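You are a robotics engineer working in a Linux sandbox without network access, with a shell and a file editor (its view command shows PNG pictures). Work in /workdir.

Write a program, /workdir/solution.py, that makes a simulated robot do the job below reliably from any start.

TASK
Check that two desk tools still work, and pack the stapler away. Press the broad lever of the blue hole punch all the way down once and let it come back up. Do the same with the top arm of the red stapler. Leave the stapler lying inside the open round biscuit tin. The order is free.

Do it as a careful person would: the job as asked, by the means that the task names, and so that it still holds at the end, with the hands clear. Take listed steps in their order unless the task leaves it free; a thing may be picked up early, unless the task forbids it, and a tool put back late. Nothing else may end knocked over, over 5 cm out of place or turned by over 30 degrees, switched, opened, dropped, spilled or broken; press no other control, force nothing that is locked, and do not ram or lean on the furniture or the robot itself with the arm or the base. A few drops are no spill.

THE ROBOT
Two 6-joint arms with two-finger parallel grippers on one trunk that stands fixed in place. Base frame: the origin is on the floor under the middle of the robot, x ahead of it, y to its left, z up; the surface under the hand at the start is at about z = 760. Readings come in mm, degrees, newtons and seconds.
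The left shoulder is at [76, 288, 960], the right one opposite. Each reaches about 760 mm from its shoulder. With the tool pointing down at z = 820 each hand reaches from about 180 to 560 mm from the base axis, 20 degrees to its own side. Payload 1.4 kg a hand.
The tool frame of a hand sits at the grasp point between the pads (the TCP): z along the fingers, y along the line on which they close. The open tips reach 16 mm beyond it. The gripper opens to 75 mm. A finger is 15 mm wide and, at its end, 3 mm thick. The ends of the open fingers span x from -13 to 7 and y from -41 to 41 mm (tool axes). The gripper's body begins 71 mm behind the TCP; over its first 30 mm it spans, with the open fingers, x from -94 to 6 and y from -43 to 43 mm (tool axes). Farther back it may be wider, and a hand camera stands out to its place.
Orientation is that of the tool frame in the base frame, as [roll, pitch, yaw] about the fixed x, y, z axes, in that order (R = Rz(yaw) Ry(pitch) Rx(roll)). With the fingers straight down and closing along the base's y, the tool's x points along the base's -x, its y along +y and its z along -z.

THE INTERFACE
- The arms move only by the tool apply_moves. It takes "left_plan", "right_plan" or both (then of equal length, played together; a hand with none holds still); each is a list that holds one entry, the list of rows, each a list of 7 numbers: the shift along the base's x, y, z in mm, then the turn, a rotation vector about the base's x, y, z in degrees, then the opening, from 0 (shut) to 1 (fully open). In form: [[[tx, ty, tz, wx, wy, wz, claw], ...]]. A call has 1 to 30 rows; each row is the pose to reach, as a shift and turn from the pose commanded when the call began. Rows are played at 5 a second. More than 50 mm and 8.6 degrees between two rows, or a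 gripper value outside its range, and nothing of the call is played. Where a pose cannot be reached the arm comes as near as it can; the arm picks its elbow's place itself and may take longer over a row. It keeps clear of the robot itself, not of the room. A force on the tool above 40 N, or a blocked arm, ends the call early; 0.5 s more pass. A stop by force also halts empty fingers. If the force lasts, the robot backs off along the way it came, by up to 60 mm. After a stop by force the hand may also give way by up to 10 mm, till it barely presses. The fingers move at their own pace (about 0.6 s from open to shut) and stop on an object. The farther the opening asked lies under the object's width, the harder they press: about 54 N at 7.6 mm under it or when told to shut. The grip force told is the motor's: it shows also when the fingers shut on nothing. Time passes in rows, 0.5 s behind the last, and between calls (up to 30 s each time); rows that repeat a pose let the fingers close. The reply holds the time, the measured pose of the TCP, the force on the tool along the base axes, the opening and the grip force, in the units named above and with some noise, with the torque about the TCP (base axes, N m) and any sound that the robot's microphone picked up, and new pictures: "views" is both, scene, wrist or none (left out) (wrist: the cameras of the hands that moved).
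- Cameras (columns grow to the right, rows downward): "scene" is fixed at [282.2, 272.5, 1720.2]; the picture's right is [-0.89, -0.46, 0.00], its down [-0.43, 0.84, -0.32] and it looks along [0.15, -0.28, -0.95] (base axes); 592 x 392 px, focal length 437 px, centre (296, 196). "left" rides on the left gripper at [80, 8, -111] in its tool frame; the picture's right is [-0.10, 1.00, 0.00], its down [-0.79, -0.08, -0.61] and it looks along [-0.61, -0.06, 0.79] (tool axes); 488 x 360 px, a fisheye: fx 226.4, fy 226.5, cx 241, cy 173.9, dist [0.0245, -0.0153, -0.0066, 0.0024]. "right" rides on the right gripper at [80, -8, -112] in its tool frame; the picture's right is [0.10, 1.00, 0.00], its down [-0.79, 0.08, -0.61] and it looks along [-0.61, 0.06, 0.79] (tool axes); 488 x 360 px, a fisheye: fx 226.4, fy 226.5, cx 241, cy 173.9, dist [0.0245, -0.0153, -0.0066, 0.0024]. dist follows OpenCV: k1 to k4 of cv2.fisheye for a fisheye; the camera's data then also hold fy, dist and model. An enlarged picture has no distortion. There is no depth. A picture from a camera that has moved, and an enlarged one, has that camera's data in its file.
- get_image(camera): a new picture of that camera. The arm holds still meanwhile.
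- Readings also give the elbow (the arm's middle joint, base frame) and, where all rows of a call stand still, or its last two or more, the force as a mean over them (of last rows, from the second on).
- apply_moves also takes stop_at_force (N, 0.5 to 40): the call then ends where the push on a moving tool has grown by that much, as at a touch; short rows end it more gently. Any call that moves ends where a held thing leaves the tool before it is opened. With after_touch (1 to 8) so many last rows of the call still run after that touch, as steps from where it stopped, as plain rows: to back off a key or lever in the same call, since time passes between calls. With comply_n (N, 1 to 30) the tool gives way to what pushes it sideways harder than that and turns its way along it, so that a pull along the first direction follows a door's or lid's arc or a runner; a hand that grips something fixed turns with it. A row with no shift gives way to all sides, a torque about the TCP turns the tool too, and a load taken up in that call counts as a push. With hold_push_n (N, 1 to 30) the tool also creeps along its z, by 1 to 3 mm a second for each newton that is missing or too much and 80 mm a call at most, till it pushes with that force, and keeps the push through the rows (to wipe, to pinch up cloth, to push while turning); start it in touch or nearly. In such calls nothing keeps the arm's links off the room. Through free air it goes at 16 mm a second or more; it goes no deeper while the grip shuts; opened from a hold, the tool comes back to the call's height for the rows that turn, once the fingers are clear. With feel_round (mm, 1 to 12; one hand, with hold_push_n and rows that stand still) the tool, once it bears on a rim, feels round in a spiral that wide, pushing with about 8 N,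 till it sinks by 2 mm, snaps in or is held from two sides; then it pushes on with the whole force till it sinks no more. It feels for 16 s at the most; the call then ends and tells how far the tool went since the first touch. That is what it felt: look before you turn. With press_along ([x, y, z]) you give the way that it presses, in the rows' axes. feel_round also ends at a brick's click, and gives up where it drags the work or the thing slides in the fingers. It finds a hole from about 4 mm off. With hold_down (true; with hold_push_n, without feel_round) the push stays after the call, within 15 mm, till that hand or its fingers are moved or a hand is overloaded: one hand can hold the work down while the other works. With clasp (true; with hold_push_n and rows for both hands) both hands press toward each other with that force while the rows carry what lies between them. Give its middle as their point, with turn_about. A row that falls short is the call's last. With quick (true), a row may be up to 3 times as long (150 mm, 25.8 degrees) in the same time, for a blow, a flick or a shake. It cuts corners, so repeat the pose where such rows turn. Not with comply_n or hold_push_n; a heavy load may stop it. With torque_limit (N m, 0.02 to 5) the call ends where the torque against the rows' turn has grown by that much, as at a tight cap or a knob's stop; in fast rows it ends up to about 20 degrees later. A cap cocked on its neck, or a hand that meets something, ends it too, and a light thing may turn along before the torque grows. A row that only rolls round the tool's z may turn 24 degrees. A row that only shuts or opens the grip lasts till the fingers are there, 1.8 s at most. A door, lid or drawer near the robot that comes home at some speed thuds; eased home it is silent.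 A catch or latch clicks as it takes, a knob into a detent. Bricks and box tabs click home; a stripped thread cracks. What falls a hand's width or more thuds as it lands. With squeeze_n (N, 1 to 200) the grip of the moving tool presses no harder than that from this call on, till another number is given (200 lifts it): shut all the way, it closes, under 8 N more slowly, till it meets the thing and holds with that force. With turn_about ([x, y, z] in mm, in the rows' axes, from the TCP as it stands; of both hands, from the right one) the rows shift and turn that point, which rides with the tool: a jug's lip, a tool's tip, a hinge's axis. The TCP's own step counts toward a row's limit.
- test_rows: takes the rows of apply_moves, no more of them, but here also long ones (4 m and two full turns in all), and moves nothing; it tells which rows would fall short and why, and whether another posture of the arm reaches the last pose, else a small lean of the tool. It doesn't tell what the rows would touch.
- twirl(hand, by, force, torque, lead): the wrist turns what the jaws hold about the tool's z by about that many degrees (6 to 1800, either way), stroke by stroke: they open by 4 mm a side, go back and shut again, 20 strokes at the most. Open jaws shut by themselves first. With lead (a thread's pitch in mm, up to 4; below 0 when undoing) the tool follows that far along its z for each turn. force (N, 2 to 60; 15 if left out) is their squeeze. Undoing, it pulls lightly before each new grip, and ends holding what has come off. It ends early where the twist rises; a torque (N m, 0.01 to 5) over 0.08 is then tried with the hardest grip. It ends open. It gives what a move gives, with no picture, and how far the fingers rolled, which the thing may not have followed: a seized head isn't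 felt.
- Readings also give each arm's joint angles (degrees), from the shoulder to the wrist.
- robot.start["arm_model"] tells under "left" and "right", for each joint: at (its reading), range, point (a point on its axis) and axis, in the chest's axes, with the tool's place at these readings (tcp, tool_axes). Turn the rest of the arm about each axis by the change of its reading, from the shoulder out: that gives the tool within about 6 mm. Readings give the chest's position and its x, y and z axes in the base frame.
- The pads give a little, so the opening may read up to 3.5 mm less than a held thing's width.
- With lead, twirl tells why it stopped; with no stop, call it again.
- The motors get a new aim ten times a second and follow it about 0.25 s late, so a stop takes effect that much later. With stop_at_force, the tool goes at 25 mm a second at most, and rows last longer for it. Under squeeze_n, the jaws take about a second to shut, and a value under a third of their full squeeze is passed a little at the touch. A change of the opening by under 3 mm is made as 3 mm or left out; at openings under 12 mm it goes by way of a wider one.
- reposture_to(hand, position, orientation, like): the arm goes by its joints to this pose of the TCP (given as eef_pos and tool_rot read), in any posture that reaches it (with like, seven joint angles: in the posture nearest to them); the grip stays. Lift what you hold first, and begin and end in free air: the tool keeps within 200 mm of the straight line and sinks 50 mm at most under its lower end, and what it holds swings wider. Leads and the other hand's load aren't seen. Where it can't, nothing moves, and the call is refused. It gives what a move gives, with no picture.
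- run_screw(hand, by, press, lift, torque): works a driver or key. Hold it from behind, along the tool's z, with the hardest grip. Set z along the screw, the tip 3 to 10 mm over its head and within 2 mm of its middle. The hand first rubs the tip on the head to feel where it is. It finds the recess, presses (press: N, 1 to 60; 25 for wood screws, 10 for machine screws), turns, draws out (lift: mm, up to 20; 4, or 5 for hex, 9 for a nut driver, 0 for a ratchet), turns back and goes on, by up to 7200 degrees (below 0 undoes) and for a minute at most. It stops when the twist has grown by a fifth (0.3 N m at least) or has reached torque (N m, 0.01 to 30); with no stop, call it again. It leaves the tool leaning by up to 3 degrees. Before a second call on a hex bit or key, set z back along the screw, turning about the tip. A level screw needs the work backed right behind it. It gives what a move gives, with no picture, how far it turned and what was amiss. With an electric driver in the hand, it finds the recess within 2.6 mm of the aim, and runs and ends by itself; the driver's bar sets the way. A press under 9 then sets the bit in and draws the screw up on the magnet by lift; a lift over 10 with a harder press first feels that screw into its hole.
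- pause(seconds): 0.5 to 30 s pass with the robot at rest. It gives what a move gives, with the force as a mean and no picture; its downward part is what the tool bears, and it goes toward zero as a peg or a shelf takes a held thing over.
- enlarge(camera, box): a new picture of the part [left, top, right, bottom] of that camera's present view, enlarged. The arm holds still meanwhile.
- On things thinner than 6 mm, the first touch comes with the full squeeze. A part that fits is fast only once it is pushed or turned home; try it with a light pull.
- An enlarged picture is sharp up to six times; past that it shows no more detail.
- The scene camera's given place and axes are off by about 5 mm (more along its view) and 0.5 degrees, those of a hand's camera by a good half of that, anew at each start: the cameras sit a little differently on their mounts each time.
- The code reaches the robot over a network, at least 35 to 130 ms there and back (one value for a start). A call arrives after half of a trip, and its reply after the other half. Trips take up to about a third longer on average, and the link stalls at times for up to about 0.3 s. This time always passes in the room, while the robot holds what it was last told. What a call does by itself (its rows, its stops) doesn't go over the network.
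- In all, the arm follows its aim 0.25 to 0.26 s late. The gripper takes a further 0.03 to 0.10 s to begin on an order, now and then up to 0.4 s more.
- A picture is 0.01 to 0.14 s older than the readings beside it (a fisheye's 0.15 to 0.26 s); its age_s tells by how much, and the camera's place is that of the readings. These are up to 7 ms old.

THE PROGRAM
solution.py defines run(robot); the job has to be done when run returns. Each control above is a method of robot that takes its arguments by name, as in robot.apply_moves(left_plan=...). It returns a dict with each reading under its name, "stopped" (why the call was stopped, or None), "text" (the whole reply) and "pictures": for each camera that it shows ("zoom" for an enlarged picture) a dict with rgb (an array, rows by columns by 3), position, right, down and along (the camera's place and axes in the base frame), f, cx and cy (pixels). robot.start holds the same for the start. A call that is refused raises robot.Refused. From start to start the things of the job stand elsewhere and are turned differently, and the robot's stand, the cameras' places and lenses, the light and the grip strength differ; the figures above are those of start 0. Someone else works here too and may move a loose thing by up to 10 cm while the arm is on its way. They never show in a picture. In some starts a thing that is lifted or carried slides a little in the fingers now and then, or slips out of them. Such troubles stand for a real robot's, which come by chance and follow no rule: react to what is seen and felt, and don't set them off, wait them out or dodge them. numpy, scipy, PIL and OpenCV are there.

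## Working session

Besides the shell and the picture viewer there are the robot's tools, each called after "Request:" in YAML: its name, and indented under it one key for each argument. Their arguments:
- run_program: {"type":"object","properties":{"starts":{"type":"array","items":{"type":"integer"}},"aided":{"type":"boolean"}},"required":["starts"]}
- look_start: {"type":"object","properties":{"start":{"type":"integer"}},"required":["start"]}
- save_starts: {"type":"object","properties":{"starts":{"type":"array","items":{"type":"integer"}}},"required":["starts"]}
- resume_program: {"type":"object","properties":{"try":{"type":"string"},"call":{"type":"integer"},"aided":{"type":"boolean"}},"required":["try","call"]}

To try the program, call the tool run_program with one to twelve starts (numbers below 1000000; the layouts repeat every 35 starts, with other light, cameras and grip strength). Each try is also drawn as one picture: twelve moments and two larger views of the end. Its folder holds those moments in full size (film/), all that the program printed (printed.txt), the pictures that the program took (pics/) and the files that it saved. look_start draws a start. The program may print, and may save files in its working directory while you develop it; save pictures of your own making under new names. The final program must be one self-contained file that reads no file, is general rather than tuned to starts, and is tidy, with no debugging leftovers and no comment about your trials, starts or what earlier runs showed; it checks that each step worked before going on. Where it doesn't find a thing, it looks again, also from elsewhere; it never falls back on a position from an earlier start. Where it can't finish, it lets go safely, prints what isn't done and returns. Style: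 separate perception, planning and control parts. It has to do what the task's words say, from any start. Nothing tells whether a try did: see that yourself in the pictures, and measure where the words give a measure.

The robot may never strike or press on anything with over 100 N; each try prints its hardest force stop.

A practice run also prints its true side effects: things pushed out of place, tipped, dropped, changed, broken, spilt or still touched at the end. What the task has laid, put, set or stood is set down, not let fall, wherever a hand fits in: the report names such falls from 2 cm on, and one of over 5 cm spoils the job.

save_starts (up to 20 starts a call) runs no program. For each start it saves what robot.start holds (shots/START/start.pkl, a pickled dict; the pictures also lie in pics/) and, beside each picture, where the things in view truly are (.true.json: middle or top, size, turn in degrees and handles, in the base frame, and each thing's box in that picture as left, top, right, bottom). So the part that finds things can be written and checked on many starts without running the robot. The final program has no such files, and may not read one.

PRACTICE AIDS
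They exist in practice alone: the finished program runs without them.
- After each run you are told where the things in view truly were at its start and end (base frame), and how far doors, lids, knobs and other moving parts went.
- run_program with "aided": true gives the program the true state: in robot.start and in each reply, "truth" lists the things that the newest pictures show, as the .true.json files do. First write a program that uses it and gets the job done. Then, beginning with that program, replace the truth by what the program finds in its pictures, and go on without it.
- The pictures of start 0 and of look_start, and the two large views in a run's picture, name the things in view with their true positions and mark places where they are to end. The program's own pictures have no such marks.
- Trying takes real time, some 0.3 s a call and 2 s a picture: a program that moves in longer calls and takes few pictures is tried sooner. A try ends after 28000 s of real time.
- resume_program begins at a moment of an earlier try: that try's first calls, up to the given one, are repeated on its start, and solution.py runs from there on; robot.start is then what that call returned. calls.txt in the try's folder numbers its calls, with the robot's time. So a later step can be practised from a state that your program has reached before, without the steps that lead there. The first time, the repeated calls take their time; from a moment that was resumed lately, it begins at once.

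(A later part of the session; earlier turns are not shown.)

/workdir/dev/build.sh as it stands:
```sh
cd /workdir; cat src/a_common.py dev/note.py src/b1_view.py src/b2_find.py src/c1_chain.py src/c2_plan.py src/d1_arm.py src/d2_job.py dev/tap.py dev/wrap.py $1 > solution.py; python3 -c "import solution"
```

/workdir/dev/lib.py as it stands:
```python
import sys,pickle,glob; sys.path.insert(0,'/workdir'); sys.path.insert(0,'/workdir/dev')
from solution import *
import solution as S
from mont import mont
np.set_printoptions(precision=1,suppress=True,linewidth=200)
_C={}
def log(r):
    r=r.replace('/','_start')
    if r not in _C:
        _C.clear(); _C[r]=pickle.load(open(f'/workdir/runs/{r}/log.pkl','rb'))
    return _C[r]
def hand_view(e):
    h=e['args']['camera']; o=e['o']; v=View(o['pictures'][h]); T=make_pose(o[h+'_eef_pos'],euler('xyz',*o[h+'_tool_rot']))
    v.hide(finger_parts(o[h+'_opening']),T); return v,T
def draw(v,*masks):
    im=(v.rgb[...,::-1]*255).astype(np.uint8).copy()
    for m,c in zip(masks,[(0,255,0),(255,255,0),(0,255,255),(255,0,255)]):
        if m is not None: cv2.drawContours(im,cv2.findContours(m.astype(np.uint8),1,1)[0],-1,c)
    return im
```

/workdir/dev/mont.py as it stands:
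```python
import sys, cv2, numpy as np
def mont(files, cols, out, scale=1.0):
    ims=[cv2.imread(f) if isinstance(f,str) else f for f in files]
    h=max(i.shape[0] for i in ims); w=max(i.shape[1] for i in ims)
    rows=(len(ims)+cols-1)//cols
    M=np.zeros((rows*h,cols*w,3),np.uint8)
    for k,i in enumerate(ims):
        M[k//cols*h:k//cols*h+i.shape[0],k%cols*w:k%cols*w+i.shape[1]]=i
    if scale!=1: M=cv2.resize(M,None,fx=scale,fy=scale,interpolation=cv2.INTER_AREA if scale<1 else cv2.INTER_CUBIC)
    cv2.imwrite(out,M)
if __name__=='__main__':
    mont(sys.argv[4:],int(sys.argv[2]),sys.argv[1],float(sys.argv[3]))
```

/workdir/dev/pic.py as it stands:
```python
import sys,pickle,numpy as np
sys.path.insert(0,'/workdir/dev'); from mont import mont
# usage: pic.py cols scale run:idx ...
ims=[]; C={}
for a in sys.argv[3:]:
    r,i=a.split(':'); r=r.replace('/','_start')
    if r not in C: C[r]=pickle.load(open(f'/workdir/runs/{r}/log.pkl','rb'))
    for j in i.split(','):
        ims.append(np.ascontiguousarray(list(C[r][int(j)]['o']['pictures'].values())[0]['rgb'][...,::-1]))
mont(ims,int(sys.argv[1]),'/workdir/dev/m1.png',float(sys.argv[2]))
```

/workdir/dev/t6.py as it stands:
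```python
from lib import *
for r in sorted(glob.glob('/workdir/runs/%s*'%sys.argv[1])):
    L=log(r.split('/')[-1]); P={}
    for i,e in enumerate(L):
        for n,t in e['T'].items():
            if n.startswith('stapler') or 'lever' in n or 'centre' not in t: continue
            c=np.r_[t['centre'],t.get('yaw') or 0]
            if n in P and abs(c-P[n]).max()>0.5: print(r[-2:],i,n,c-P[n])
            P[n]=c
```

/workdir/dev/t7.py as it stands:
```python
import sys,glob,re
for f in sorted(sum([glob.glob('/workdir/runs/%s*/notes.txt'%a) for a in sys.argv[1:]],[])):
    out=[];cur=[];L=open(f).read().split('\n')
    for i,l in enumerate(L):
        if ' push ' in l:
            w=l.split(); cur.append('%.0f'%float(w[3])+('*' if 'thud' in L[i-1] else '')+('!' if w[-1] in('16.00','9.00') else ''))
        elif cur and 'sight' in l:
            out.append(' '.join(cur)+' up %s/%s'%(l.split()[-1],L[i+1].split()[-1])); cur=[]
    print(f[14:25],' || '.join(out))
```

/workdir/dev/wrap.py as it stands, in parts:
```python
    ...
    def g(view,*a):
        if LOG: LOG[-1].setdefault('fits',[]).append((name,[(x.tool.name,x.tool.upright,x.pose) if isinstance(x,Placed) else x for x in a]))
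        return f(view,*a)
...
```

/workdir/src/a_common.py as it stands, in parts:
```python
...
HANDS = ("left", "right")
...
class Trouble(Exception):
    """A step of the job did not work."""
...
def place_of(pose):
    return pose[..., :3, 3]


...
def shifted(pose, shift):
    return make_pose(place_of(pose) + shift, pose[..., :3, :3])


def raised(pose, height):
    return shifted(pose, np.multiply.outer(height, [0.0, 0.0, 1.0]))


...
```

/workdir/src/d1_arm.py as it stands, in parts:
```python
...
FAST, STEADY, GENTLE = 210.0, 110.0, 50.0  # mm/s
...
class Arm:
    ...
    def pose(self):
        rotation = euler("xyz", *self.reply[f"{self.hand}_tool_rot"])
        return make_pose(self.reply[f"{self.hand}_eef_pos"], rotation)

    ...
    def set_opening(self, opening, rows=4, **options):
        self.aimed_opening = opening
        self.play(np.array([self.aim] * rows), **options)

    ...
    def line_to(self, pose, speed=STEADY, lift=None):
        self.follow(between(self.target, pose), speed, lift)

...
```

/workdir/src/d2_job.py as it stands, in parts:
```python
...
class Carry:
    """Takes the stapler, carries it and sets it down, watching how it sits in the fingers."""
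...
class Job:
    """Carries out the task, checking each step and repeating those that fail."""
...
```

```bash
cd /workdir/dev && python3 t6.py 011; python3 t7.py 011; for s in 17 16 19; do grep -v "locate\|miss" ../runs/011_start$s/notes.txt | grep -B7 -A4 "SETBACK" | cut -c1-150; echo; done
```

```text
16 170 biscuit tin [1. 0. 0. 0.]
36 103 biscuit tin [ 0.  0.  0. -1.]
011_start15 5 12 20* 21! up 0.41/1.15 || -6 0 7 13*! 15! up 0.50/0.80
011_start16 4 12 20* 23! up 0.41/0.83 || 2 6 12 19*! 21! up 0.23/0.36
011_start17 -2 6 15 17*! 19! up 0.37/0.68 || -4 2 10 15*! 17! up 0.22/0.30
011_start19 5 14 22*! 23! up 0.39/1.13 || 2 7 13 18*! 20! up 0.23/0.34
011_start35 6 14 21*! 23! up 0.51/1.14 || 1 6 13 20*! 23! up 0.30/0.46
011_start36 0 7 13 16*! 17! up 0.33/0.78 || -5 -1 6 11*! 12! up 0.24/0.27
011_start38 4 11 19 21*! 22! up 0.37/1.07 || 1 5 12 17* 18! up 0.43/0.83
011_start40 -0 7 15 20*! 21! up 0.31/0.70 || -3 3 10 14*! 16! up 0.46/0.84
122 closed 35.30 [ 0.3 -1.7  2.6] [-0.8 -0.6 -0.2]
124 sight stapler [-4.1  3.1  2.3  0.5 -1.5 -0.4] 0.59
124 held [4.7 3.1 0.1] 35.30 [[402.00 -177.00 776.00] -80.00 1 [760.00 793.00]]
128 sight stapler [-3.9  3.1  2.2  0.5 -1.2 -0.4] 0.51
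128 held [4.5 3.1 0.1] 35.30 [[397.00 -170.00 796.00] -80.00 2 [778.00 814.00]]
129    [call 129 t=178.1] stopped in row 5 (left hand): the held thing left the tool; the commanded pose is now the measured one [stopped in row 5 (le
129 TROUBLE in carry the left arm stopped: stopped in row 5 (left hand): the held thing left the tool; the commanded pose is now the measured one 0.00
129 SETBACK the left arm stopped: stopped in row 5 (left hand): the held thing left the tool; the commanded pose is now the measured one
136 survey [[491.2 -48.6 179.7] [ 408.1 -167.7  102.1] [495.6 187.7   0. ]] True
136 options [[2.62 left True] [4.74 left False] [16.70 left False] [10.66 right True] [4.98 right False] [12.80 right False]]
136 plan left [ 0.  0. 34.] [-26.8   0.  -50.3] [495.6 187.7 764. ] 170.00 True
141 sight stapler [16.7 -1.4 -7.9  5.   0.9 -1.2] 0.52

 28 sight hole punch [4.1 3.8 3.5 3.4 0.1 0.4] 0.41
 28 sight hole punch [25.3  4.2 24.3  3.  14.4  0.8] 0.83
 32 survey [[ 490.6  -48.3 -180. ] [ 495.  -241.2  106.4] [452.4 203.8   0. ]] True
 32 plan press stapler right 0.00 [11.9 41.5 67.1 70.6 10.  85.5]
 36 sight stapler [ 1.4 -4.1  3.5  2.2 -0.8 -0.2] 0.58
 39 sight stapler [ 1.4 -5.8  4.1  2.3 -1.  -0.2] 0.52
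 45 sight stapler [-28.2  41.7  18.7   0.6  -5.8 -11.3] 2.81
 45 SETBACK the stapler is not where it was
 53 survey [[ 490.6  -48.3 -180. ] [ 432.4 -220.7   91.3] [452.4 203.8   0. ]] True
 53 plan press stapler right 0.00 [ 20.6  32.6  82.   62.1  -9.4 -70.5]
 57 sight stapler [-1.2  6.5  2.5  0.5  0.2  0.3] 0.24
 61 sight stapler [-2.3  6.3  2.1  0.7 -0.   0.1] 0.22

 23   push 19.50 23.29 [ 1.4  1.5 21.2] [-10.7  -1.9] [-0.4  1.   0.5] 16.00
 28 sight hole punch [5.3 0.5 4.8 1.5 1.8 1.5] 0.39
 28 sight hole punch [28.8  2.8 15.4  0.1 13.   1.8] 1.13
 32 survey [[ 488.7   -5.4 -179.8] [ 414.  -200.1   94. ] [459.8 244.3   0. ]] True
 32 plan press stapler right 0.00 [ 24.5  30.3  85.7  60.5  -9.4 -69.1]
 36 sight stapler [-0.9  7.9  0.5 -0.5  0.2  1.3] 0.23
 40 sight stapler [-22.7  60.6   1.9   0.9   2.6  -1.1] 0.43
 40 SETBACK the stapler is not where it was
 47 survey [[ 488.6   -5.3 -179.8] [ 390.  -143.6   91.3] [459.8 244.3   0. ]] True
 47 plan press stapler right 0.00 [ 33.3  31.6  83.6  59.4  -8.5 -57.6]
 51 sight stapler [0.1 5.3 2.  0.1 0.7 1.4] 0.23
 55 sight stapler [-0.5  4.6  2.5  0.1 -0.3  1.3] 0.23
```

```bash
cd /workdir/dev && python3 - <<'EOF'
from lib import *
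for r,h,rng in (('011/17','left',range(119,133)),('011/17','left',range(150,165)),('010/17','left',range(263,274)),('010/17','right',range(76,86))):
    L=log(r); print(r)
    for i in rng:
        e=L[i]; o=e['o']; t=e['T']['stapler']
        if e['name']!='get_image': print(i,e['name'],o['t'],o[h+'_eef_pos'],o[h+'_opening'],o[h+'_grip_force'],o[h+'_force'],t['centre'],t['tilt'],e['T']['stapler arm']['now'])
EOF
python3 pic.py 3 1 011/17:120,124,128
```

```text
011/17
119 pause 167.0 [417.6, -175.2, 796.0] 66.1 0.0 [-1.7, 2.8, 1.0] [401.0, -177.0, 776.0] 0 -0.0
121 apply_moves 168.4 [417.6, -175.2, 796.0] 44.0 0.0 [-2.1, 2.9, 0.5] [401.0, -177.0, 776.0] 0 -0.0
122 apply_moves 170.2 [416.8, -175.7, 796.2] 35.3 59.6 [-1.4, 3.5, 1.1] [402.0, -177.0, 776.0] 1 -0.0
123 pause 171.3 [416.8, -175.7, 796.2] 35.3 59.3 [-1.4, 2.9, 1.4] [402.0, -177.0, 776.0] 1 -0.0
125 apply_moves 173.7 [413.7, -167.9, 810.2] 35.3 60.1 [0.3, 0.1, -5.4] [400.0, -169.0, 789.0] 2 -0.0
126 apply_moves 175.1 [411.4, -169.1, 816.8] 35.3 60.1 [1.0, -1.3, -4.5] [397.0, -170.0, 796.0] 2 -0.0
127 pause 176.1 [411.4, -169.2, 816.9] 35.3 59.4 [-0.1, -0.7, -4.4] [397.0, -170.0, 796.0] 2 -0.0
129 apply_moves 178.1 [419.3, -178.0, 911.4] 0.0 43.4 [1.3, -2.2, 0.8] [407.0, -171.0, 776.0] 0 -0.0
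130 apply_moves 179.9 [419.3, -178.0, 911.2] 65.5 0.0 [1.7, -1.3, 1.1] [407.0, -171.0, 776.0] 0 -0.0
131 apply_moves 181.3 [419.3, -178.0, 911.1] 65.5 0.2 [1.6, -0.7, 0.2] [407.0, -171.0, 776.0] 0 -0.0
132 apply_moves 186.3 [302.2, 493.6, 972.4] 65.5 0.1 [4.0, 3.0, 2.1] [407.0, -171.0, 776.0] 0 -0.0
011/17
150 apply_moves 210.6 [425.0, -169.8, 798.5] 65.5 0.0 [-0.3, 0.4, 1.1] [407.0, -171.0, 776.0] 0 -0.0
151 apply_moves 212.2 [424.5, -169.6, 791.7] 65.5 0.0 [0.8, 0.0, 0.7] [407.0, -171.0, 776.0] 0 -0.0
152 pause 213.3 [424.4, -169.5, 791.7] 65.5 0.1 [-0.2, 0.0, 1.2] [407.0, -171.0, 776.0] 0 -0.0
154 apply_moves 214.7 [424.2, -169.4, 789.2] 43.7 0.0 [-0.2, 1.3, 1.4] [407.0, -171.0, 776.0] 0 -0.0
155 apply_moves 216.5 [423.1, -169.3, 788.0] 34.7 59.7 [-1.1, 3.8, 0.2] [409.0, -170.0, 776.0] 0 -0.0
156 pause 217.6 [423.1, -169.3, 788.0] 34.7 60.3 [-2.0, 2.8, 0.5] [409.0, -170.0, 776.0] 0 -0.0
158 apply_moves 219.8 [421.2, -166.7, 799.1] 34.7 59.7 [1.8, -2.0, -3.3] [407.0, -166.0, 786.0] 1 -0.0
159 apply_moves 221.4 [418.8, -164.8, 802.5] 34.4 60.1 [1.3, -1.0, -4.4] [404.0, -163.0, 789.0] 2 -0.0
160 apply_moves 223.0 [420.2, -166.2, 811.1] 34.4 59.9 [-2.9, 4.0, -3.5] [406.0, -165.0, 798.0] 2 -0.0
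161 pause 224.1 [420.3, -166.3, 811.4] 34.4 59.8 [-1.0, 3.1, -3.9] [406.0, -165.0, 798.0] 2 -0.0
163 apply_moves 226.2 [420.7, -165.7, 916.2] 34.4 60.3 [-4.6, 5.9, -4.6] [407.0, -169.0, 905.0] 6 -0.0
164 apply_moves 227.7 [420.2, -166.1, 916.5] 34.4 59.6 [-1.9, 1.5, -3.5] [406.0, -169.0, 905.0] 6 -0.0
010/17
264 apply_moves 382.5 [403.6, -160.6, 782.4] 43.7 0.0 [-1.1, 2.0, -0.9] [389.0, -161.0, 776.0] 0 -0.0
265 apply_moves 384.3 [402.6, -161.6, 782.4] 36.1 60.2 [-3.0, 5.0, -1.0] [389.0, -161.0, 777.0] 3 -0.0
266 pause 385.6 [402.6, -161.6, 782.4] 36.1 59.7 [-2.4, 4.8, -0.4] [389.0, -161.0, 777.0] 3 -0.0
268 apply_moves 387.7 [402.9, -159.2, 804.4] 36.1 59.5 [-2.3, 2.4, -3.6] [390.0, -160.0, 799.0] 4 -0.0
269 apply_moves 389.3 [404.2, -161.5, 811.3] 36.1 58.6 [0.5, -0.5, -3.5] [390.0, -161.0, 805.0] 4 -0.0
270 pause 390.4 [404.2, -161.5, 811.4] 36.1 59.4 [-0.1, -0.5, -3.3] [390.0, -162.0, 805.0] 4 -0.0
272 apply_moves 392.1 [409.2, -167.5, 897.7] 0.0 46.2 [1.4, 0.0, -2.6] [395.0, -163.0, 776.0] 0 -0.0
273 apply_moves 393.9 [409.6, -167.2, 897.9] 65.8 0.1 [0.7, 0.2, 0.1] [395.0, -163.0, 776.0] 0 -0.0
010/17
76 apply_moves 103.4 [586.9, -202.8, 791.9] 43.4 0.1 [2.1, 1.4, 1.2] [588.0, -206.0, 776.0] 0 -0.0
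77 apply_moves 105.2 [586.7, -202.7, 791.6] 34.2 60.6 [3.7, -0.2, 1.6] [588.0, -206.0, 776.0] 0 -0.0
78 pause 106.3 [586.6, -202.7, 791.6] 34.2 60.1 [5.0, -0.7, 2.2] [588.0, -206.0, 776.0] 0 -0.0
80 apply_moves 108.6 [587.5, -202.7, 812.6] 35.3 60.3 [1.3, -0.2, -2.9] [590.0, -200.0, 776.0] 0 -0.0
81 pause 109.7 [587.6, -202.7, 812.7] 35.3 60.2 [2.6, 0.9, -2.8] [590.0, -200.0, 776.0] 0 -0.0
83 apply_moves 113.2 [398.7, -180.6, 833.0] 35.3 60.2 [7.7, -0.8, -2.6] [400.0, -176.0, 796.0] 3 -0.0
84 apply_moves 114.5 [399.3, -180.2, 832.9] 35.3 60.4 [3.9, -0.7, -2.4] [401.0, -176.0, 796.0] 3 -0.0
85 apply_moves 115.8 [401.0, -179.7, 828.2] 35.3 60.3 [0.5, -1.2, -0.9] [404.0, -175.0, 792.0] 3 -0.0
```

View /workdir/dev/m1.png

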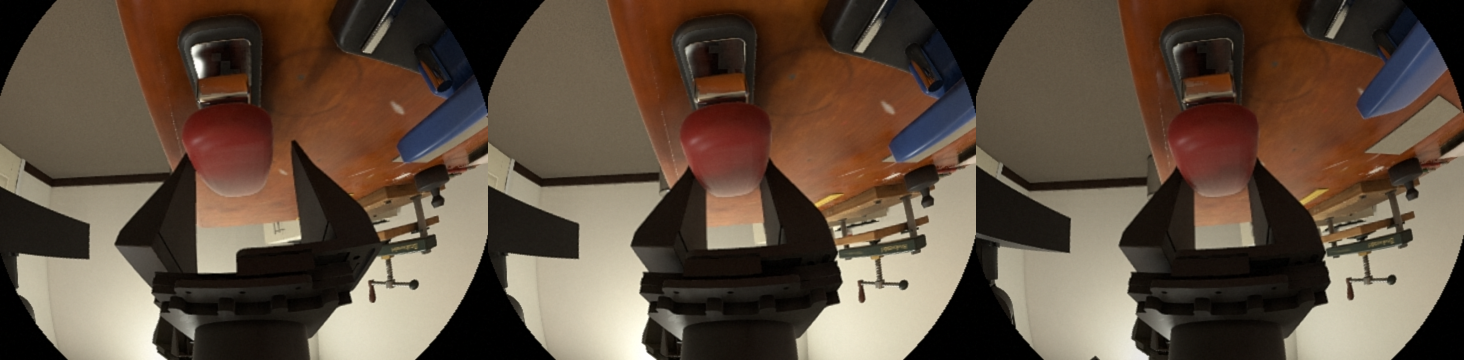

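```bash
cd /workdir/dev && awk '$1>=155' ../runs/011_start16/notes.txt | grep -v "locate\|sight stap" | cut -c1-140; grep "plan [lr]\|options" ../runs/011_start16/notes.txt | tail -2;  awk '$1>=92' ../runs/011_start36/notes.txt | grep -v "locate\|sight stap" | cut -c1-140; grep "plan [lr]\|options" ../runs/011_start36/notes.txt | tail -2
```

```text
155   miss [ 6.9 -2.  -3. ] [ 0.2 -0.6  0.7  0.3 -0.1 -0.2]
156   miss [-0.9 -0.5 -0.6] [ 0.3  0.7 -0.4  0.   0.3  0.5]
158 held [-4.2 -4.5 -6.2] 34.30 [[456.00 204.00 891.00] -12.00 3 [873.00 909.00]]
158 sight tin [ 7.1 -7.1 -0.3  1.2  0.7  0. ] 0.58
159   miss [-5.3 -0.1 -6.5] [ 0.3  0.7 -0.4  0.   0.3  0.5]
160   miss [-1.4 -0.5  0.1] [ 0.1  0.8  0.4 -0.2  0.1  0.4]
162 held [-3.3 -4.5 -6.6] 34.30 [[459.00 205.00 875.00] -11.00 4 [857.00 893.00]]
162 sight tin [ 7.9 -8.8  0.2  1.5  1.9  0. ] 0.55
163   miss [-1.3 -1.1 -0.7] [ 0.1  0.8  0.4 -0.2  0.1  0.4]
165 held [-3.  -4.8 -6.3] 34.30 [[459.00 205.00 824.00] -11.00 4 [805.00 842.00]]
166   miss [-1.6 -0.7 -1.3] [ 0.1  0.8  0.4 -0.2  0.1  0.4]
167   lower 15.33 8.53 0.90 [[459.00 205.00 787.00] -11.00 4 [769.00 806.00]]
168   lower 8.53 3.13 2.50 [[458.00 205.00 782.00] -11.00 4 [764.00 801.00]]
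169   lower 3.13 2.73 4.60 [[458.00 205.00 782.00] -11.00 4 [764.00 800.00]]
170   lower 2.73 0.63 5.90 [[459.00 205.00 781.00] -11.00 3 [764.00 798.00]]
173 released [[460.00 205.00 780.00] -11.00 0 [764.00 796.00]]
178 survey [[ 490.6  -48.2 -180. ] [459.2 207.1 168.7] [453.2 203.6   0. ]] True
121 options [[3.65 left True] [11.93 left False] [17.73 left False] [8.20 right True] [7.69 right False] [10.27 right False]]
121 plan left [ 0.  0. 34.] [-32.7   0.  -46.7] [452.4 203.9 764. ] 170.00 True
 93 held [ 1.5  2.5 -2.3] 34.60 [[394.00 161.00 894.00] -130.00 1 [877.00 910.00]]
 93 sight tin [-4.  -4.3 -2.  -0.2  1.8 -0. ] 0.50
 94   miss [-1.   0.1 -5.4] [ 0.2  0.9 -0.2  0.7  0.  -0.2]
 95   miss [ 0.1 -0.7  1. ] [ 0.3  1.3 -0.2  0.7  0.1 -0.2]
 97 held [ 1.9  2.4 -3.9] 34.60 [[393.00 163.00 874.00] -130.00 1 [858.00 891.00]]
 97 sight tin [-4.2 -6.1 -3.   0.9  1.7 -0. ] 0.48
 98   miss [ 1.7 -0.4  2.3] [ 0.3  1.3 -0.2  0.7  0.1 -0.2]
100 held [ 1.9  2.5 -4.1] 34.60 [[392.00 160.00 818.00] -130.00 2 [799.00 837.00]]
101   miss [ 0.7 -2.1 -2.7] [ 0.3  1.3 -0.2  0.7  0.1 -0.2]
102   miss [ 1.1 -0.2  3.5] [ 0.1  1.1  0.6 -0.  -0.   0.1]
103   lower 10.51 5.31 1.00 [[392.00 162.00 781.00] -130.00 1 [764.00 798.00]]
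104   lower 5.31 4.61 2.30 [[393.00 163.00 781.00] -130.00 1 [764.00 797.00]]
105   lower 4.61 3.01 6.20 [[393.00 163.00 780.00] -130.00 1 [764.00 797.00]]
108 released [[393.00 163.00 780.00] -130.00 0 [764.00 796.00]]
114 survey [[449.9 -49.8 179.7] [403.  165.9  50.2] [404.5 165.1   0. ]] True
 62 options [[11.52 left True] [12.20 left False] [14.28 left False] [2.14 right True] [3.48 right False] [4.14 right False]]
 62 plan right [ 0.  0. 34.] [ 32.7   0.  -46.7] [404.4 164.9 764. ] 50.00 True
```

```bash
cd /workdir/dev && cat > t14.py <<'EOF'
from lib import *
for r in sorted(sum([glob.glob('/workdir/runs/%s*'%a) for a in sys.argv[1:]],[])):
    L=log(r.split('/')[-1]); P=None
    for i,e in enumerate(L):
        if 'stapler' not in e['T']: continue
        t=e['T']['stapler']; c=np.r_[t['centre'],t['yaw']]; o=e['o']
        held=any(20<x['o'][h+'_opening']<50 and x['o'][h+'_grip_force']>10 for h in HANDS for x in L[max(0,i-1):i+1])
        if P is not None and not held and abs(c-P)[:2].max()>8:
            h=min(HANDS,key=lambda h:np.linalg.norm(o[h+'_eef_pos']-P[:3]))
            print(r[-11:],i,e['name'],L[i-1]['o']['t'],o['t'],'moved',c-P,'hand from',np.array(L[i-1]['o'][h+'_eef_pos'])-P[:3],'to',np.array(o[h+'_eef_pos'])-P[:3])
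        P=c
EOF
python3 t14.py 005 006 007 008 009 010 011
```

```text
/006_start0 35 apply_moves 48.6 49.7 moved [ 47. -33.   0.  15.] hand from [44.6 24.5 87. ] to [44.  28.4 87.2]
/007_start3 37 apply_moves 46.4 47.7 moved [ 22. -55.   0.   0.] hand from [-18.8  38.5 100.8] to [-24.1  42.   78.4]
/007_start3 38 apply_moves 47.7 48.8 moved [  4. -12.   0.   0.] hand from [-46.1  97.   78.4] to [-43.8  98.9  82.7]
009_start16 37 apply_moves 47.4 48.7 moved [-48.  32.   0.  -7.] hand from [-10.4  48.4 102.1] to [-11.8  43.1  80.6]
009_start16 38 apply_moves 48.7 49.9 moved [-12.   8.   0.  -2.] hand from [36.2 11.1 80.6] to [34.7 11.4 80.7]
010_start15 40 apply_moves 54.1 55.7 moved [-28. -51.   0.  -4.] hand from [-16.9 -16.4 102.7] to [-37.1 -22.1  73.7]
010_start15 41 apply_moves 55.7 56.9 moved [-14. -27.   0.  -3.] hand from [-9.1 28.9 73.7] to [-10.1  29.   77.6]
010_start37 46 apply_moves 59.7 61.1 moved [-14. -49.   0. -26.] hand from [-42.4  10.9  82.3] to [-40.7  11.3  71.2]
010_start37 47 apply_moves 61.1 62.3 moved [-10. -30.   0.  -9.] hand from [-26.7  60.3  71.2] to [-28.9  60.3  66. ]
010_start39 105 pause 138.2 139.3 moved [ 73. -51.   0.  17.] hand from [ 1.4 -8.4 95.3] to [ 1.4 -8.4 95.1]
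011_start16 43 apply_moves 54.5 55.7 moved [-52.  17.   0. -12.] hand from [-9.7 42.8 75.2] to [-9.8 42.2 72.1]
011_start16 44 pause 55.7 56.8 moved [-11.   4.   0.  -3.] hand from [42.2 25.2 72.1] to [42.1 25.2 71.7]
011_start19 37 apply_moves 50.5 51.8 moved [-21.  52.   0.  -2.] hand from [ -2.7  38.7 101.1] to [-3.3 46.3 86.4]
```

```bash
cd /workdir/dev && cat > hook1.py <<'EOF'

_bring=Carry.bring; _state={'n':0,'tin':0}
def _topple(self):
    _state['n']+=1
    if _state['n']>1: return _bring(self)
    arm=self.arm; arm.lift=0.0
    arm.set_opening(75.0); p=raised(arm.target,24.0); arm.line_to(p,GENTLE)
    side=self.layout.stapler.pose[:3,1]; side=side*np.sign(side@(place_of(p)-place_of(self.layout.punch.pose)))
    arm.line_to(shifted(p,side*62.0),STEADY)
    raise Trouble('toppled on purpose')
Carry.bring=_topple
Job.press=lambda self,kind,leeway: True
EOF
sh build.sh dev/hook1.py
```

```text
(no output)
```

Request:
run_program:
  starts: [41,42,43,44]
  aided: true

```text
start 41: the program ran to its end; ended at 213 s after 173 calls; force stops 0; side effects: stapler on the floor; picture: runs/012_start41/film.png
truly, at the start (base frame, mm): hole punch lever middle [530.0, -100.0, 818.0], turned to -0.0 degrees (shut 0.0, open 16.0); stapler arm middle [445.0, -271.0, 801.0], turned to -0.0 degrees (shut 0.0, open 9.0); stapler middle [446.0, -270.0, 776.0], turned -112.0 degrees; biscuit tin middle [488.0, 132.0, 802.0], turned -69.0 degrees; lid middle [520.0, 380.0, 777.0], turned -90.0 degrees; hole punch middle [540.0, -100.0, 779.0], turned -90.0 degrees; grey board middle [745.0, -255.0, 761.0], turned -4.0 degrees; glue pot middle [755.0, 285.0, 783.0], turned -90.0 degrees; sponge middle [765.0, 430.0, 775.0]; eraser middle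 [730.0, -90.0, 766.0], turned -65.0 degrees; bone folder middle [754.0, 102.0, 763.0], turned -78.0 degrees
truly, at the end (base frame, mm): hole punch lever middle [530.0, -100.0, 818.0], turned to -0.0 degrees (shut 0.0, open 16.0); biscuit tin middle [488.0, 132.0, 802.0], turned -69.0 degrees; lid middle [520.0, 380.0, 777.0], turned -90.0 degrees
truly, parts that move: hole punch lever turns from 0 (shut) to 16 (open) degrees: -0 at the start, -0 to -0 on the way, -0 at the end; stapler arm turns from 0 (shut) to 9 (open) degrees: -0 at the start, -0 to -0 on the way, -0 at the end
Setback: toppled on purpose.
Setback: the hole punch, the stapler or the tin is nowhere to be seen.
Setback: the hole punch, the stapler or the tin is nowhere to be seen.
Setback: the hole punch, the stapler or the tin is nowhere to be seen.
Setback: the hole punch, the stapler or the tin is nowhere to be seen.
Setback: the hole punch, the stapler or the tin is nowhere to be seen.
Setback: the hole punch, the stapler or the tin is nowhere to be seen.
Not done: putting the stapler into the tin.

start 42: the program ran to its end; ended at 322 s after 226 calls; force stops 0; side effects: stapler arm is still touched; stapler is still touched; picture: runs/012_start42/film.png
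truly, at the start (base frame, mm): hole punch lever middle [480.0, 0.0, 818.0], turned to -0.0 degrees (shut 0.0, open 16.0); stapler arm middle [546.0, -188.0, 801.0], turned to -0.0 degrees (shut 0.0, open 9.0); stapler middle [545.0, -189.0, 776.0], turned 32.0 degrees; biscuit tin middle [438.0, 200.0, 802.0], turned -9.0 degrees; lid middle [470.0, 480.0, 777.0], turned -90.0 degrees; hole punch middle [490.0, 0.0, 779.0], turned -90.0 degrees; glue pot middle [705.0, 385.0, 783.0], turned -90.0 degrees; bone folder middle [704.0, 202.0, 763.0], turned -78.0 degrees; grey board middle [695.0, -155.0, 761.0], turned -4.0 degrees; ruler middle [680.0, -560.0, 761.0], turned -88.0 degrees; sponge middle [715.0, 530.0, 775.0]; eraser middle [680.0, 10.0, 766.0], turned -65.0 degrees; iron weight middle [828.0, -288.0, 799.0], turned -90.0 degrees; foil sheet middle [824.0, 365.0, 761.0], its own corners [[776.0, 440.0, 761.0], [773.0, 291.0, 760.0], [873.0, 289.0, 760.0], [875.0, 439.0, 761.0]], 100% lying open; pencil middle [735.0, 25.0, 764.0], turned -96.0 degrees
truly, at the end (base frame, mm): hole punch lever middle [480.0, 0.0, 818.0], turned to -0.0 degrees (shut 0.0, open 16.0); stapler arm middle [291.0, -516.0, 946.0], turned to -0.0 degrees (shut 0.0, open 9.0); stapler middle [305.0, -495.0, 944.0], turned -37.0 degrees; biscuit tin middle [438.0, 200.0, 802.0], turned -9.0 degrees; lid middle [470.0, 480.0, 777.0], turned -90.0 degrees; ruler middle [680.0, -560.0, 761.0], turned -88.0 degrees
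truly, parts that move: hole punch lever turns from 0 (shut) to 16 (open) degrees: -0 at the start, -0 to -0 on the way, -0 at the end; stapler arm turns from 0 (shut) to 9 (open) degrees: -0 at the start, -0 to 1.8 on the way, -0 at the end; fifth signature turns from 0 (shut) to 175 (open) degrees: -0 at the start, -0 to -0 on the way, -0 at the end; third signature turns from 0 (shut) to 175 (open) degrees: -0 at the start, -0 to -0 on the way, -0 at the end; fourth signature turns from 0 (shut) to 175 (open) degrees: -0 at the start, -0 to -0 on the way, -0 at the end
Setback: toppled on purpose.
Setback: the stapler is not where it was.
Setback: the hole punch, the stapler or the tin is nowhere to be seen.
Setback: the right arm stopped: stopped in row 7 (right hand): the held thing left the tool; the commanded pose is now the measured one.
Setback: the stapler is not where it was.
Setback: the stapler is not where it was.
Setback: the stapler is not where it was.
Not done: putting the stapler into the tin.

start 43: the program ran to its end; ended at 250 s after 182 calls; force stops 0; side effects: none; picture: runs/012_start43/film.png
truly, at the start (base frame, mm): hole punch lever middle [480.0, -50.0, 818.0], turned to -0.0 degrees (shut 0.0, open 16.0); stapler arm middle [418.0, -270.0, 801.0], turned to -0.0 degrees (shut 0.0, open 9.0); stapler middle [417.0, -271.0, 776.0], turned 50.0 degrees; biscuit tin middle [454.0, 191.0, 802.0], turned 163.0 degrees; lid middle [470.0, 430.0, 777.0], turned -90.0 degrees; hole punch middle [490.0, -50.0, 779.0], turned -90.0 degrees
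truly, at the end (base frame, mm): hole punch lever middle [480.0, -50.0, 818.0], turned to -0.0 degrees (shut 0.0, open 16.0); stapler arm middle [450.0, 199.0, 782.0], turned to -0.0 degrees (shut 0.0, open 9.0); stapler middle [470.0, 184.0, 783.0], turned -131.0 degrees; biscuit tin middle [454.0, 191.0, 802.0], turned 163.0 degrees; lid middle [470.0, 430.0, 777.0], turned -90.0 degrees
truly, parts that move: hole punch lever turns from 0 (shut) to 16 (open) degrees: -0 at the start, -0 to -0 on the way, -0 at the end; stapler arm turns from 0 (shut) to 9 (open) degrees: -0 at the start, -0 to 2.7 on the way, -0 at the end
Setback: toppled on purpose.
Setback: the stapler has slid down in the fingers.
Done.

start 44: the program ran to its end; ended at 220 s after 169 calls; force stops 0; side effects: none; picture: runs/012_start44/film.png
truly, at the start (base frame, mm): hole punch lever middle [480.0, -50.0, 818.0], turned to -0.0 degrees (shut 0.0, open 16.0); stapler arm middle [398.0, -259.0, 801.0], turned to -0.0 degrees (shut 0.0, open 9.0); stapler middle [397.0, -260.0, 776.0], turned 63.0 degrees; biscuit tin middle [414.0, 217.0, 802.0], turned -91.0 degrees; lid middle [470.0, 430.0, 777.0], turned -90.0 degrees; hole punch middle [490.0, -50.0, 779.0], turned -90.0 degrees; glue pot middle [705.0, 335.0, 783.0], turned -90.0 degrees; grey board middle [695.0, -205.0, 761.0], turned -4.0 degrees; bone folder middle [704.0, 152.0, 763.0], turned -78.0 degrees; sponge middle [715.0, 480.0, 775.0]; eraser middle [680.0, -40.0, 766.0], turned -65.0 degrees; ruler middle [680.0, -610.0, 761.0], turned -88.0 degrees; foil sheet middle [824.0, 315.0, 761.0], its own corners [[776.0, 390.0, 761.0], [773.0, 241.0, 760.0], [873.0, 239.0, 760.0], [875.0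, 389.0, 761.0]], 100% lying open; iron weight middle [828.0, -338.0, 799.0], turned -90.0 degrees
truly, at the end (base frame, mm): hole punch lever middle [480.0, -50.0, 818.0], turned to -0.0 degrees (shut 0.0, open 16.0); stapler arm middle [400.0, 219.0, 782.0], turned to -0.0 degrees (shut 0.0, open 9.0); stapler middle [423.0, 207.0, 783.0], turned -120.0 degrees; biscuit tin middle [411.0, 214.0, 802.0], turned -90.0 degrees; lid middle [470.0, 430.0, 777.0], turned -90.0 degrees
truly, parts that move: hole punch lever turns from 0 (shut) to 16 (open) degrees: -0 at the start, -0 to -0 on the way, -0 at the end; stapler arm turns from 0 (shut) to 9 (open) degrees: -0 at the start, -0 to 2 on the way, -0 at the end
Setback: toppled on purpose.
Setback: the stapler has slid down in the fingers.
Done.
```

```bash
cd /workdir/dev && grep -v "miss" ../runs/012_start42/notes.txt | cut -c1-150 | awk '$1>20' | head -150
```

```text
 21 sight stapler [-0.5 -0.6 -1.9 -0.2 -0.6  0.3] 0.29
 21 held [-0.  -0.6 -2. ] 34.30 [[545.00 -189.00 776.00] 32.00 0 [760.00 792.00]]
 24 TROUBLE in carry toppled on purpose 74.50 [[567.00 -219.00 781.00] 34.00 79 [759.00 803.00]]
 24 SETBACK toppled on purpose
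 31   locate hole punch 2.48
 31   locate hole punch 0.53
 31   locate hole punch 2.07
 31   locate hole punch 2.13
 32   locate stapler 3.22
 32   locate stapler 2.49
 32   locate stapler 2.49
 32   locate stapler 2.55
 32   locate stapler 2.34
 32   locate stapler 2.25
 32   locate tin 0.15
 35   locate stapler 2.47
 35   locate stapler 1.94
 35   locate stapler 2.26
 35   locate stapler 2.08
 35   locate stapler 2.38
 35   locate stapler 2.21
 41   locate stapler 2.04
 41   locate stapler 2.37
 41   locate stapler 2.97
 41   locate stapler 2.24
 41   locate stapler 2.35
 41   locate stapler 1.62
 45   locate stapler 2.20
 45   locate stapler 2.46
 45   locate stapler 2.13
 45   locate stapler 2.63
 45   locate stapler 2.51
 45   locate stapler 1.84
 48   locate stapler 2.66
 48   locate stapler 2.35
 48   locate stapler 2.40
 48   locate stapler 2.67
 48   locate stapler 2.60
 48   locate stapler 2.45
 51   locate stapler 2.35
 51   locate stapler 3.38
 51   locate stapler 1.92
 51   locate stapler 2.28
 51   locate stapler 2.32
 51   locate stapler 1.39
 52 survey [[490.8   7.1 179.6] [ 573.4 -247.  -147.8] [438.8 207.8   0. ]] False
 52 options [[17.85 right True] [5.63 right False] [10.72 right False]]
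 52 plan right [-15.  -0.  22.] [-20.4   0.  -53.2] [ 410. -140.  760.] -70.00 False
 56 sight stapler [-64.9  -3.6   4.6  -2.   -0.7  16.5] 0.68
 56 SETBACK the stapler is not where it was
 62   locate hole punch 2.55
 62   locate hole punch 0.53
 62   locate hole punch 3.10
 62   locate hole punch 2.12
 63   locate stapler 3.14
 63   locate stapler 2.58
 63   locate stapler 2.66
 63   locate stapler 2.49
 63   locate stapler 2.42
 63   locate stapler 2.59
 63   locate tin 0.16
 66   locate stapler 2.55
 66   locate stapler 2.06
 66   locate stapler 2.13
 66   locate stapler 2.20
 66   locate stapler 3.02
 66   locate stapler 1.71
 72   locate stapler 2.67
 72   locate stapler 2.16
 72   locate stapler 2.55
 72   locate stapler 2.64
 72   locate stapler 3.29
 72   locate stapler 1.66
 76   locate stapler 2.54
 76   locate stapler 2.37
 76   locate stapler 2.54
 76   locate stapler 2.57
 76   locate stapler 2.26
 76   locate stapler 2.22
 79   locate stapler 2.58
 79   locate stapler 2.03
 79   locate stapler 2.46
 79   locate stapler 2.60
 79   locate stapler 2.46
 79   locate stapler 1.71
 82   locate stapler 3.20
 82   locate stapler 3.16
 82   locate stapler 1.67
 82   locate stapler 2.12
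 82   locate stapler 2.11
 82   locate stapler 1.75
 83 SETBACK the hole punch, the stapler or the tin is nowhere to be seen
 87   locate hole punch 2.77
 87   locate hole punch 0.55
 87   locate hole punch 1.98
 87   locate hole punch 2.12
 88   locate stapler 2.54
 88   locate stapler 2.54
 88   locate stapler 2.60
 88   locate stapler 2.52
 88   locate stapler 2.59
 88   locate stapler 2.21
 88   locate tin 0.16
 97   locate stapler 2.44
 97   locate stapler 2.02
 97   locate stapler 2.15
 97   locate stapler 2.54
 97   locate stapler 2.73
 97   locate stapler 1.63
101   locate stapler 2.65
101   locate stapler 2.21
101   locate stapler 2.50
101   locate stapler 2.38
101   locate stapler 2.28
101   locate stapler 2.30
104   locate stapler 2.61
104   locate stapler 1.94
104   locate stapler 2.44
104   locate stapler 2.58
104   locate stapler 2.43
104   locate stapler 1.61
107   locate stapler 3.16
107   locate stapler 3.16
107   locate stapler 1.52
107   locate stapler 2.14
107   locate stapler 2.17
107   locate stapler 1.77
108 survey [[490.9   7.1 179.4] [ 519.4 -281.9   62.9] [438.9 207.8   0. ]] False
108 options [[6.61 right True] [5.25 right False] [9.61 right False]]
108 plan right [-15.  -0.  22.] [  6.9   0.  -56.6] [ 410. -140.  760.] -70.00 False
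112 sight stapler [ 0.4 12.   2.7 -3.8 -1.2  1.4] 1.39
116 sight stapler [ 2.7  9.5  6.  -3.3  3.1  1.4] 1.28
121 sight stapler [ 1.9  4.   3.4 -3.2  1.3  1.3] 1.41
123 closed 59.10 [ 0.6  0.7 -1.3] [-0.1 -0.1 -0.1]
125 sight stapler [ 5.3 -0.1  1.1 -0.3 -0.9  1.6] 0.79
125 held [5.2 0.1 1.7] 59.10 [[513.00 -270.00 779.00] 53.00 91 [759.00 798.00]]
125 carry 0.92 37.96 -132.87
126    [call 126 t=159.5] stopped in row 7 (right hand): the held thing left the tool; the commanded pose is now the measured one [stopped in row 7 (r
126 TROUBLE in carry the right arm stopped: stopped in row 7 (right hand): the held thing left the tool; the commanded pose is now the measured one 41
130   lower 23.00 23.60 4.30 [[509.00 -273.00 779.00] 54.00 91 [759.00 798.00]]
131   lower 23.60 22.40 8.10 [[509.00 -273.00 779.00] 54.00 91 [759.00 798.00]]
134 released [[507.00 -272.00 779.00] 55.00 91 [759.00 798.00]]
135 SETBACK the right arm stopped: stopped in row 7 (right hand): the held thing left the tool; the commanded pose is now the measured one
142   locate hole punch 2.71
142   locate hole punch 0.55
142   locate hole punch 2.44
142   locate hole punch 2.01
142   locate tin 0.15
155   locate stapler 1.15
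155   locate stapler 1.09
```

```bash
cd /workdir/dev && python3 - <<'EOF'
from lib import *
ims=[]
for r,ii in (('012/42',[32,88,112,121,125,141]),('012/43',[]),('012/44',[])):
    L=log(r)
    if not ii:
        z=[i for i,e in enumerate(L) if e['name']=='enlarge']; g=[i for i,e in enumerate(L) if 'fits' in e and i>z[3]]
        ii=[z[3],g[1],g[3]]
    for i in ii:
        im=list(L[i]['o']['pictures'].values())[0]['rgb'][...,::-1]; print(r,i,L[i]['T']['stapler']['centre'],L[i]['T']['stapler']['tilt'])
        ims.append(cv2.resize(im,(360,300)))
mont(ims,4,'m1.png',1)
EOF
grep -v "miss" ../runs/012_start44/notes.txt | cut -c1-150 | awk '$1>26' | grep -v "locate [ht]" | head -70
```

```text
012/42 32 [573.0, -225.0, 779.0] 91
012/42 88 [513.0, -270.0, 779.0] 91
012/42 112 [513.0, -270.0, 779.0] 91
012/42 121 [513.0, -270.0, 779.0] 91
012/42 125 [513.0, -270.0, 779.0] 91
012/42 141 [304.0, -494.0, 943.0] 91
012/43 32 [464.0, -310.0, 779.0] 91
012/43 56 [464.0, -310.0, 779.0] 91
012/43 65 [463.0, -309.0, 779.0] 91
012/44 33 [445.0, -278.0, 779.0] 91
012/44 40 [445.0, -278.0, 779.0] 91
012/44 49 [444.0, -278.0, 779.0] 91
 33   locate stapler 1.85
 33   locate stapler 1.90
 33   locate stapler 1.92
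 33   locate stapler 1.81
 33   locate stapler 1.88
 33   locate stapler 1.54
 33 survey [[ 492.6  -51.  -180. ] [ 460.8 -284.3 -108.8] [414.4 217.9   0. ]] False
 33 options [[14.74 right True] [10.30 right False] [9.73 right False]]
 33 plan right [-15.  -0.  22.] [ -6.9   0.  -56.6] [ 518. -320.  760.] 80.00 False
 37 sight stapler [-4.2  4.9  0.  -2.1  3.2  5.6] 0.72
 40 sight stapler [-1.9  3.9  1.2 -1.6  5.   5.7] 0.71
 45 sight stapler [-2.7  3.5  0.3 -1.3  7.   5. ] 1.02
 47 closed 55.20 [-0.7 -0.2 -1.1] [-0.2  0.1  0.1]
 49 sight stapler [ 0.2  2.8 -6.7 -0.4 -0.9  0.6] 0.37
 49 held [-1.1  2.8 -6.6] 55.20 [[444.00 -278.00 779.00] 73.00 91 [759.00 798.00]]
 49 carry 0.34 98.72 -171.16
 53 sight stapler [ 0.3  2.9 -6.6 -0.4 -0.9  0.7] 0.37
 53 held [-1.1  2.9 -6.5] 55.20 [[448.00 -278.00 798.00] 73.00 91 [778.00 818.00]]
 61   lower 12.36 8.06 0.10 [[527.00 -325.00 780.00] -98.00 89 [760.00 801.00]]
 62   lower 8.06 6.26 2.40 [[527.00 -325.00 779.00] -98.00 89 [760.00 798.00]]
 63   lower 6.26 5.66 5.90 [[527.00 -325.00 779.00] -98.00 90 [760.00 798.00]]
 66 released [[526.00 -325.00 779.00] -98.00 91 [759.00 798.00]]
 71   locate stapler 2.60
 71   locate stapler 2.77
 71   locate stapler 2.08
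 71   locate stapler 1.37
 71   locate stapler 1.00
 71   locate stapler 2.09
 71 survey [[ 492.6  -51.  -180. ] [ 518.5 -326.    81.8] [414.5 217.9   0. ]] False
 71 options [[6.89 right True] [10.38 right False] [9.61 right False]]
 71 plan right [-15.  -0.  22.] [ 32.7   0.  -46.7] [414.5 217.9 764. ] 60.00 True
 75 sight stapler [-2.9  9.1  3.3 -2.6 -0.   3.6] 0.81
 79 sight stapler [-1.8  8.2  2.3 -2.1  0.6  3.9] 0.79
 84 sight stapler [-0.6  5.3 -0.5 -0.6  1.1  4.2] 1.18
 86 closed 54.90 [ 1.2 -0.8  0.6] [-0.2 -0.3  0.3]
 88 sight stapler [ 0.7  2.1 14.1 -0.5 -0.6 -0.6] 0.71
 88 held [-7.5 -2.1 11.9] 54.90 [[525.00 -325.00 779.00] -98.00 91 [759.00 798.00]]
 92 sight stapler [ 0.6  2.2 13.3 -0.5 -0.7 -0.6] 0.77
 92 held [-7.1 -2.2 11.3] 54.90 [[524.00 -329.00 812.00] -98.00 91 [793.00 832.00]]
 92 TROUBLE in carry the stapler has slid down in the fingers 54.90 [[524.00 -329.00 812.00] -98.00 91 [793.00 832.00]]
 95   lower 16.96 12.66 -0.30 [[526.00 -327.00 791.00] -98.00 92 [771.00 811.00]]
 96   lower 12.66 7.36 -1.40 [[525.00 -327.00 785.00] -98.00 91 [766.00 805.00]]
 97   lower 7.36 3.26 0.00 [[527.00 -326.00 781.00] -98.00 92 [762.00 801.00]]
 98   lower 3.26 1.06 0.40 [[527.00 -326.00 779.00] -98.00 92 [759.00 799.00]]
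 99   lower 1.06 0.16 5.20 [[527.00 -326.00 779.00] -98.00 92 [759.00 799.00]]
102 released [[528.00 -326.00 779.00] -99.00 91 [759.00 798.00]]
103 SETBACK the stapler has slid down in the fingers
111   locate stapler 2.33
111   locate stapler 2.85
111   locate stapler 2.12
111   locate stapler 1.40
111   locate stapler 1.00
111   locate stapler 2.09
111 survey [[ 492.6  -51.  -180. ] [ 520.2 -327.8   81.3] [414.4 217.9   0. ]] False
111 options [[6.85 right True] [10.40 right False] [9.61 right False]]
111 plan right [-15.  -0.  22.] [ 32.7   0.  -46.7] [414.4 217.9 764. ] 60.00 True
115 sight stapler [-2.7  9.2  3.3 -2.3 -0.1  4. ] 0.80
119 sight stapler [-1.4  8.5  2.5 -1.9  0.9  4.1] 0.79
123 sight stapler [-0.5  6.4  0.7 -1.3  0.4  4.1] 1.27
125 closed 55.20 [-0.1 -0.  -0.7] [-0.1 -0.2  0.5]
127 sight stapler [-0.3  1.5 12.1 -0.6 -0.4 -0.4] 0.83
127 held [-7.2 -1.5  9.7] 55.20 [[526.00 -326.00 779.00] -98.00 91 [759.00 798.00]]
131 sight stapler [-0.1  1.6 11.7 -0.4 -0.5 -0.4] 0.84
131 held [-6.8 -1.6  9.5] 54.90 [[528.00 -331.00 815.00] -98.00 92 [796.00 835.00]]
134 sight stapler [-0.6  1.4 12.  -0.3 -0.4 -0.5] 0.86
134 held [-7.4 -1.4  9.5] 54.90 [[528.00 -333.00 912.00] -99.00 92 [892.00 932.00]]
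141 sight stapler [-0.6  1.4 12.5 -0.7 -0.2 -0. ] 0.90
141 held [-7.7 -1.4  9.9] 54.90 [[413.00 222.00 922.00] -120.00 90 [892.00 953.00]]
141 sight tin [ 8.3 -9.3 -4.8 -1.6 -0.3 -0. ] 0.60
146 sight stapler [ 0.3  1.8 10.7 -0.4 -0.6 -0.4] 0.77
```

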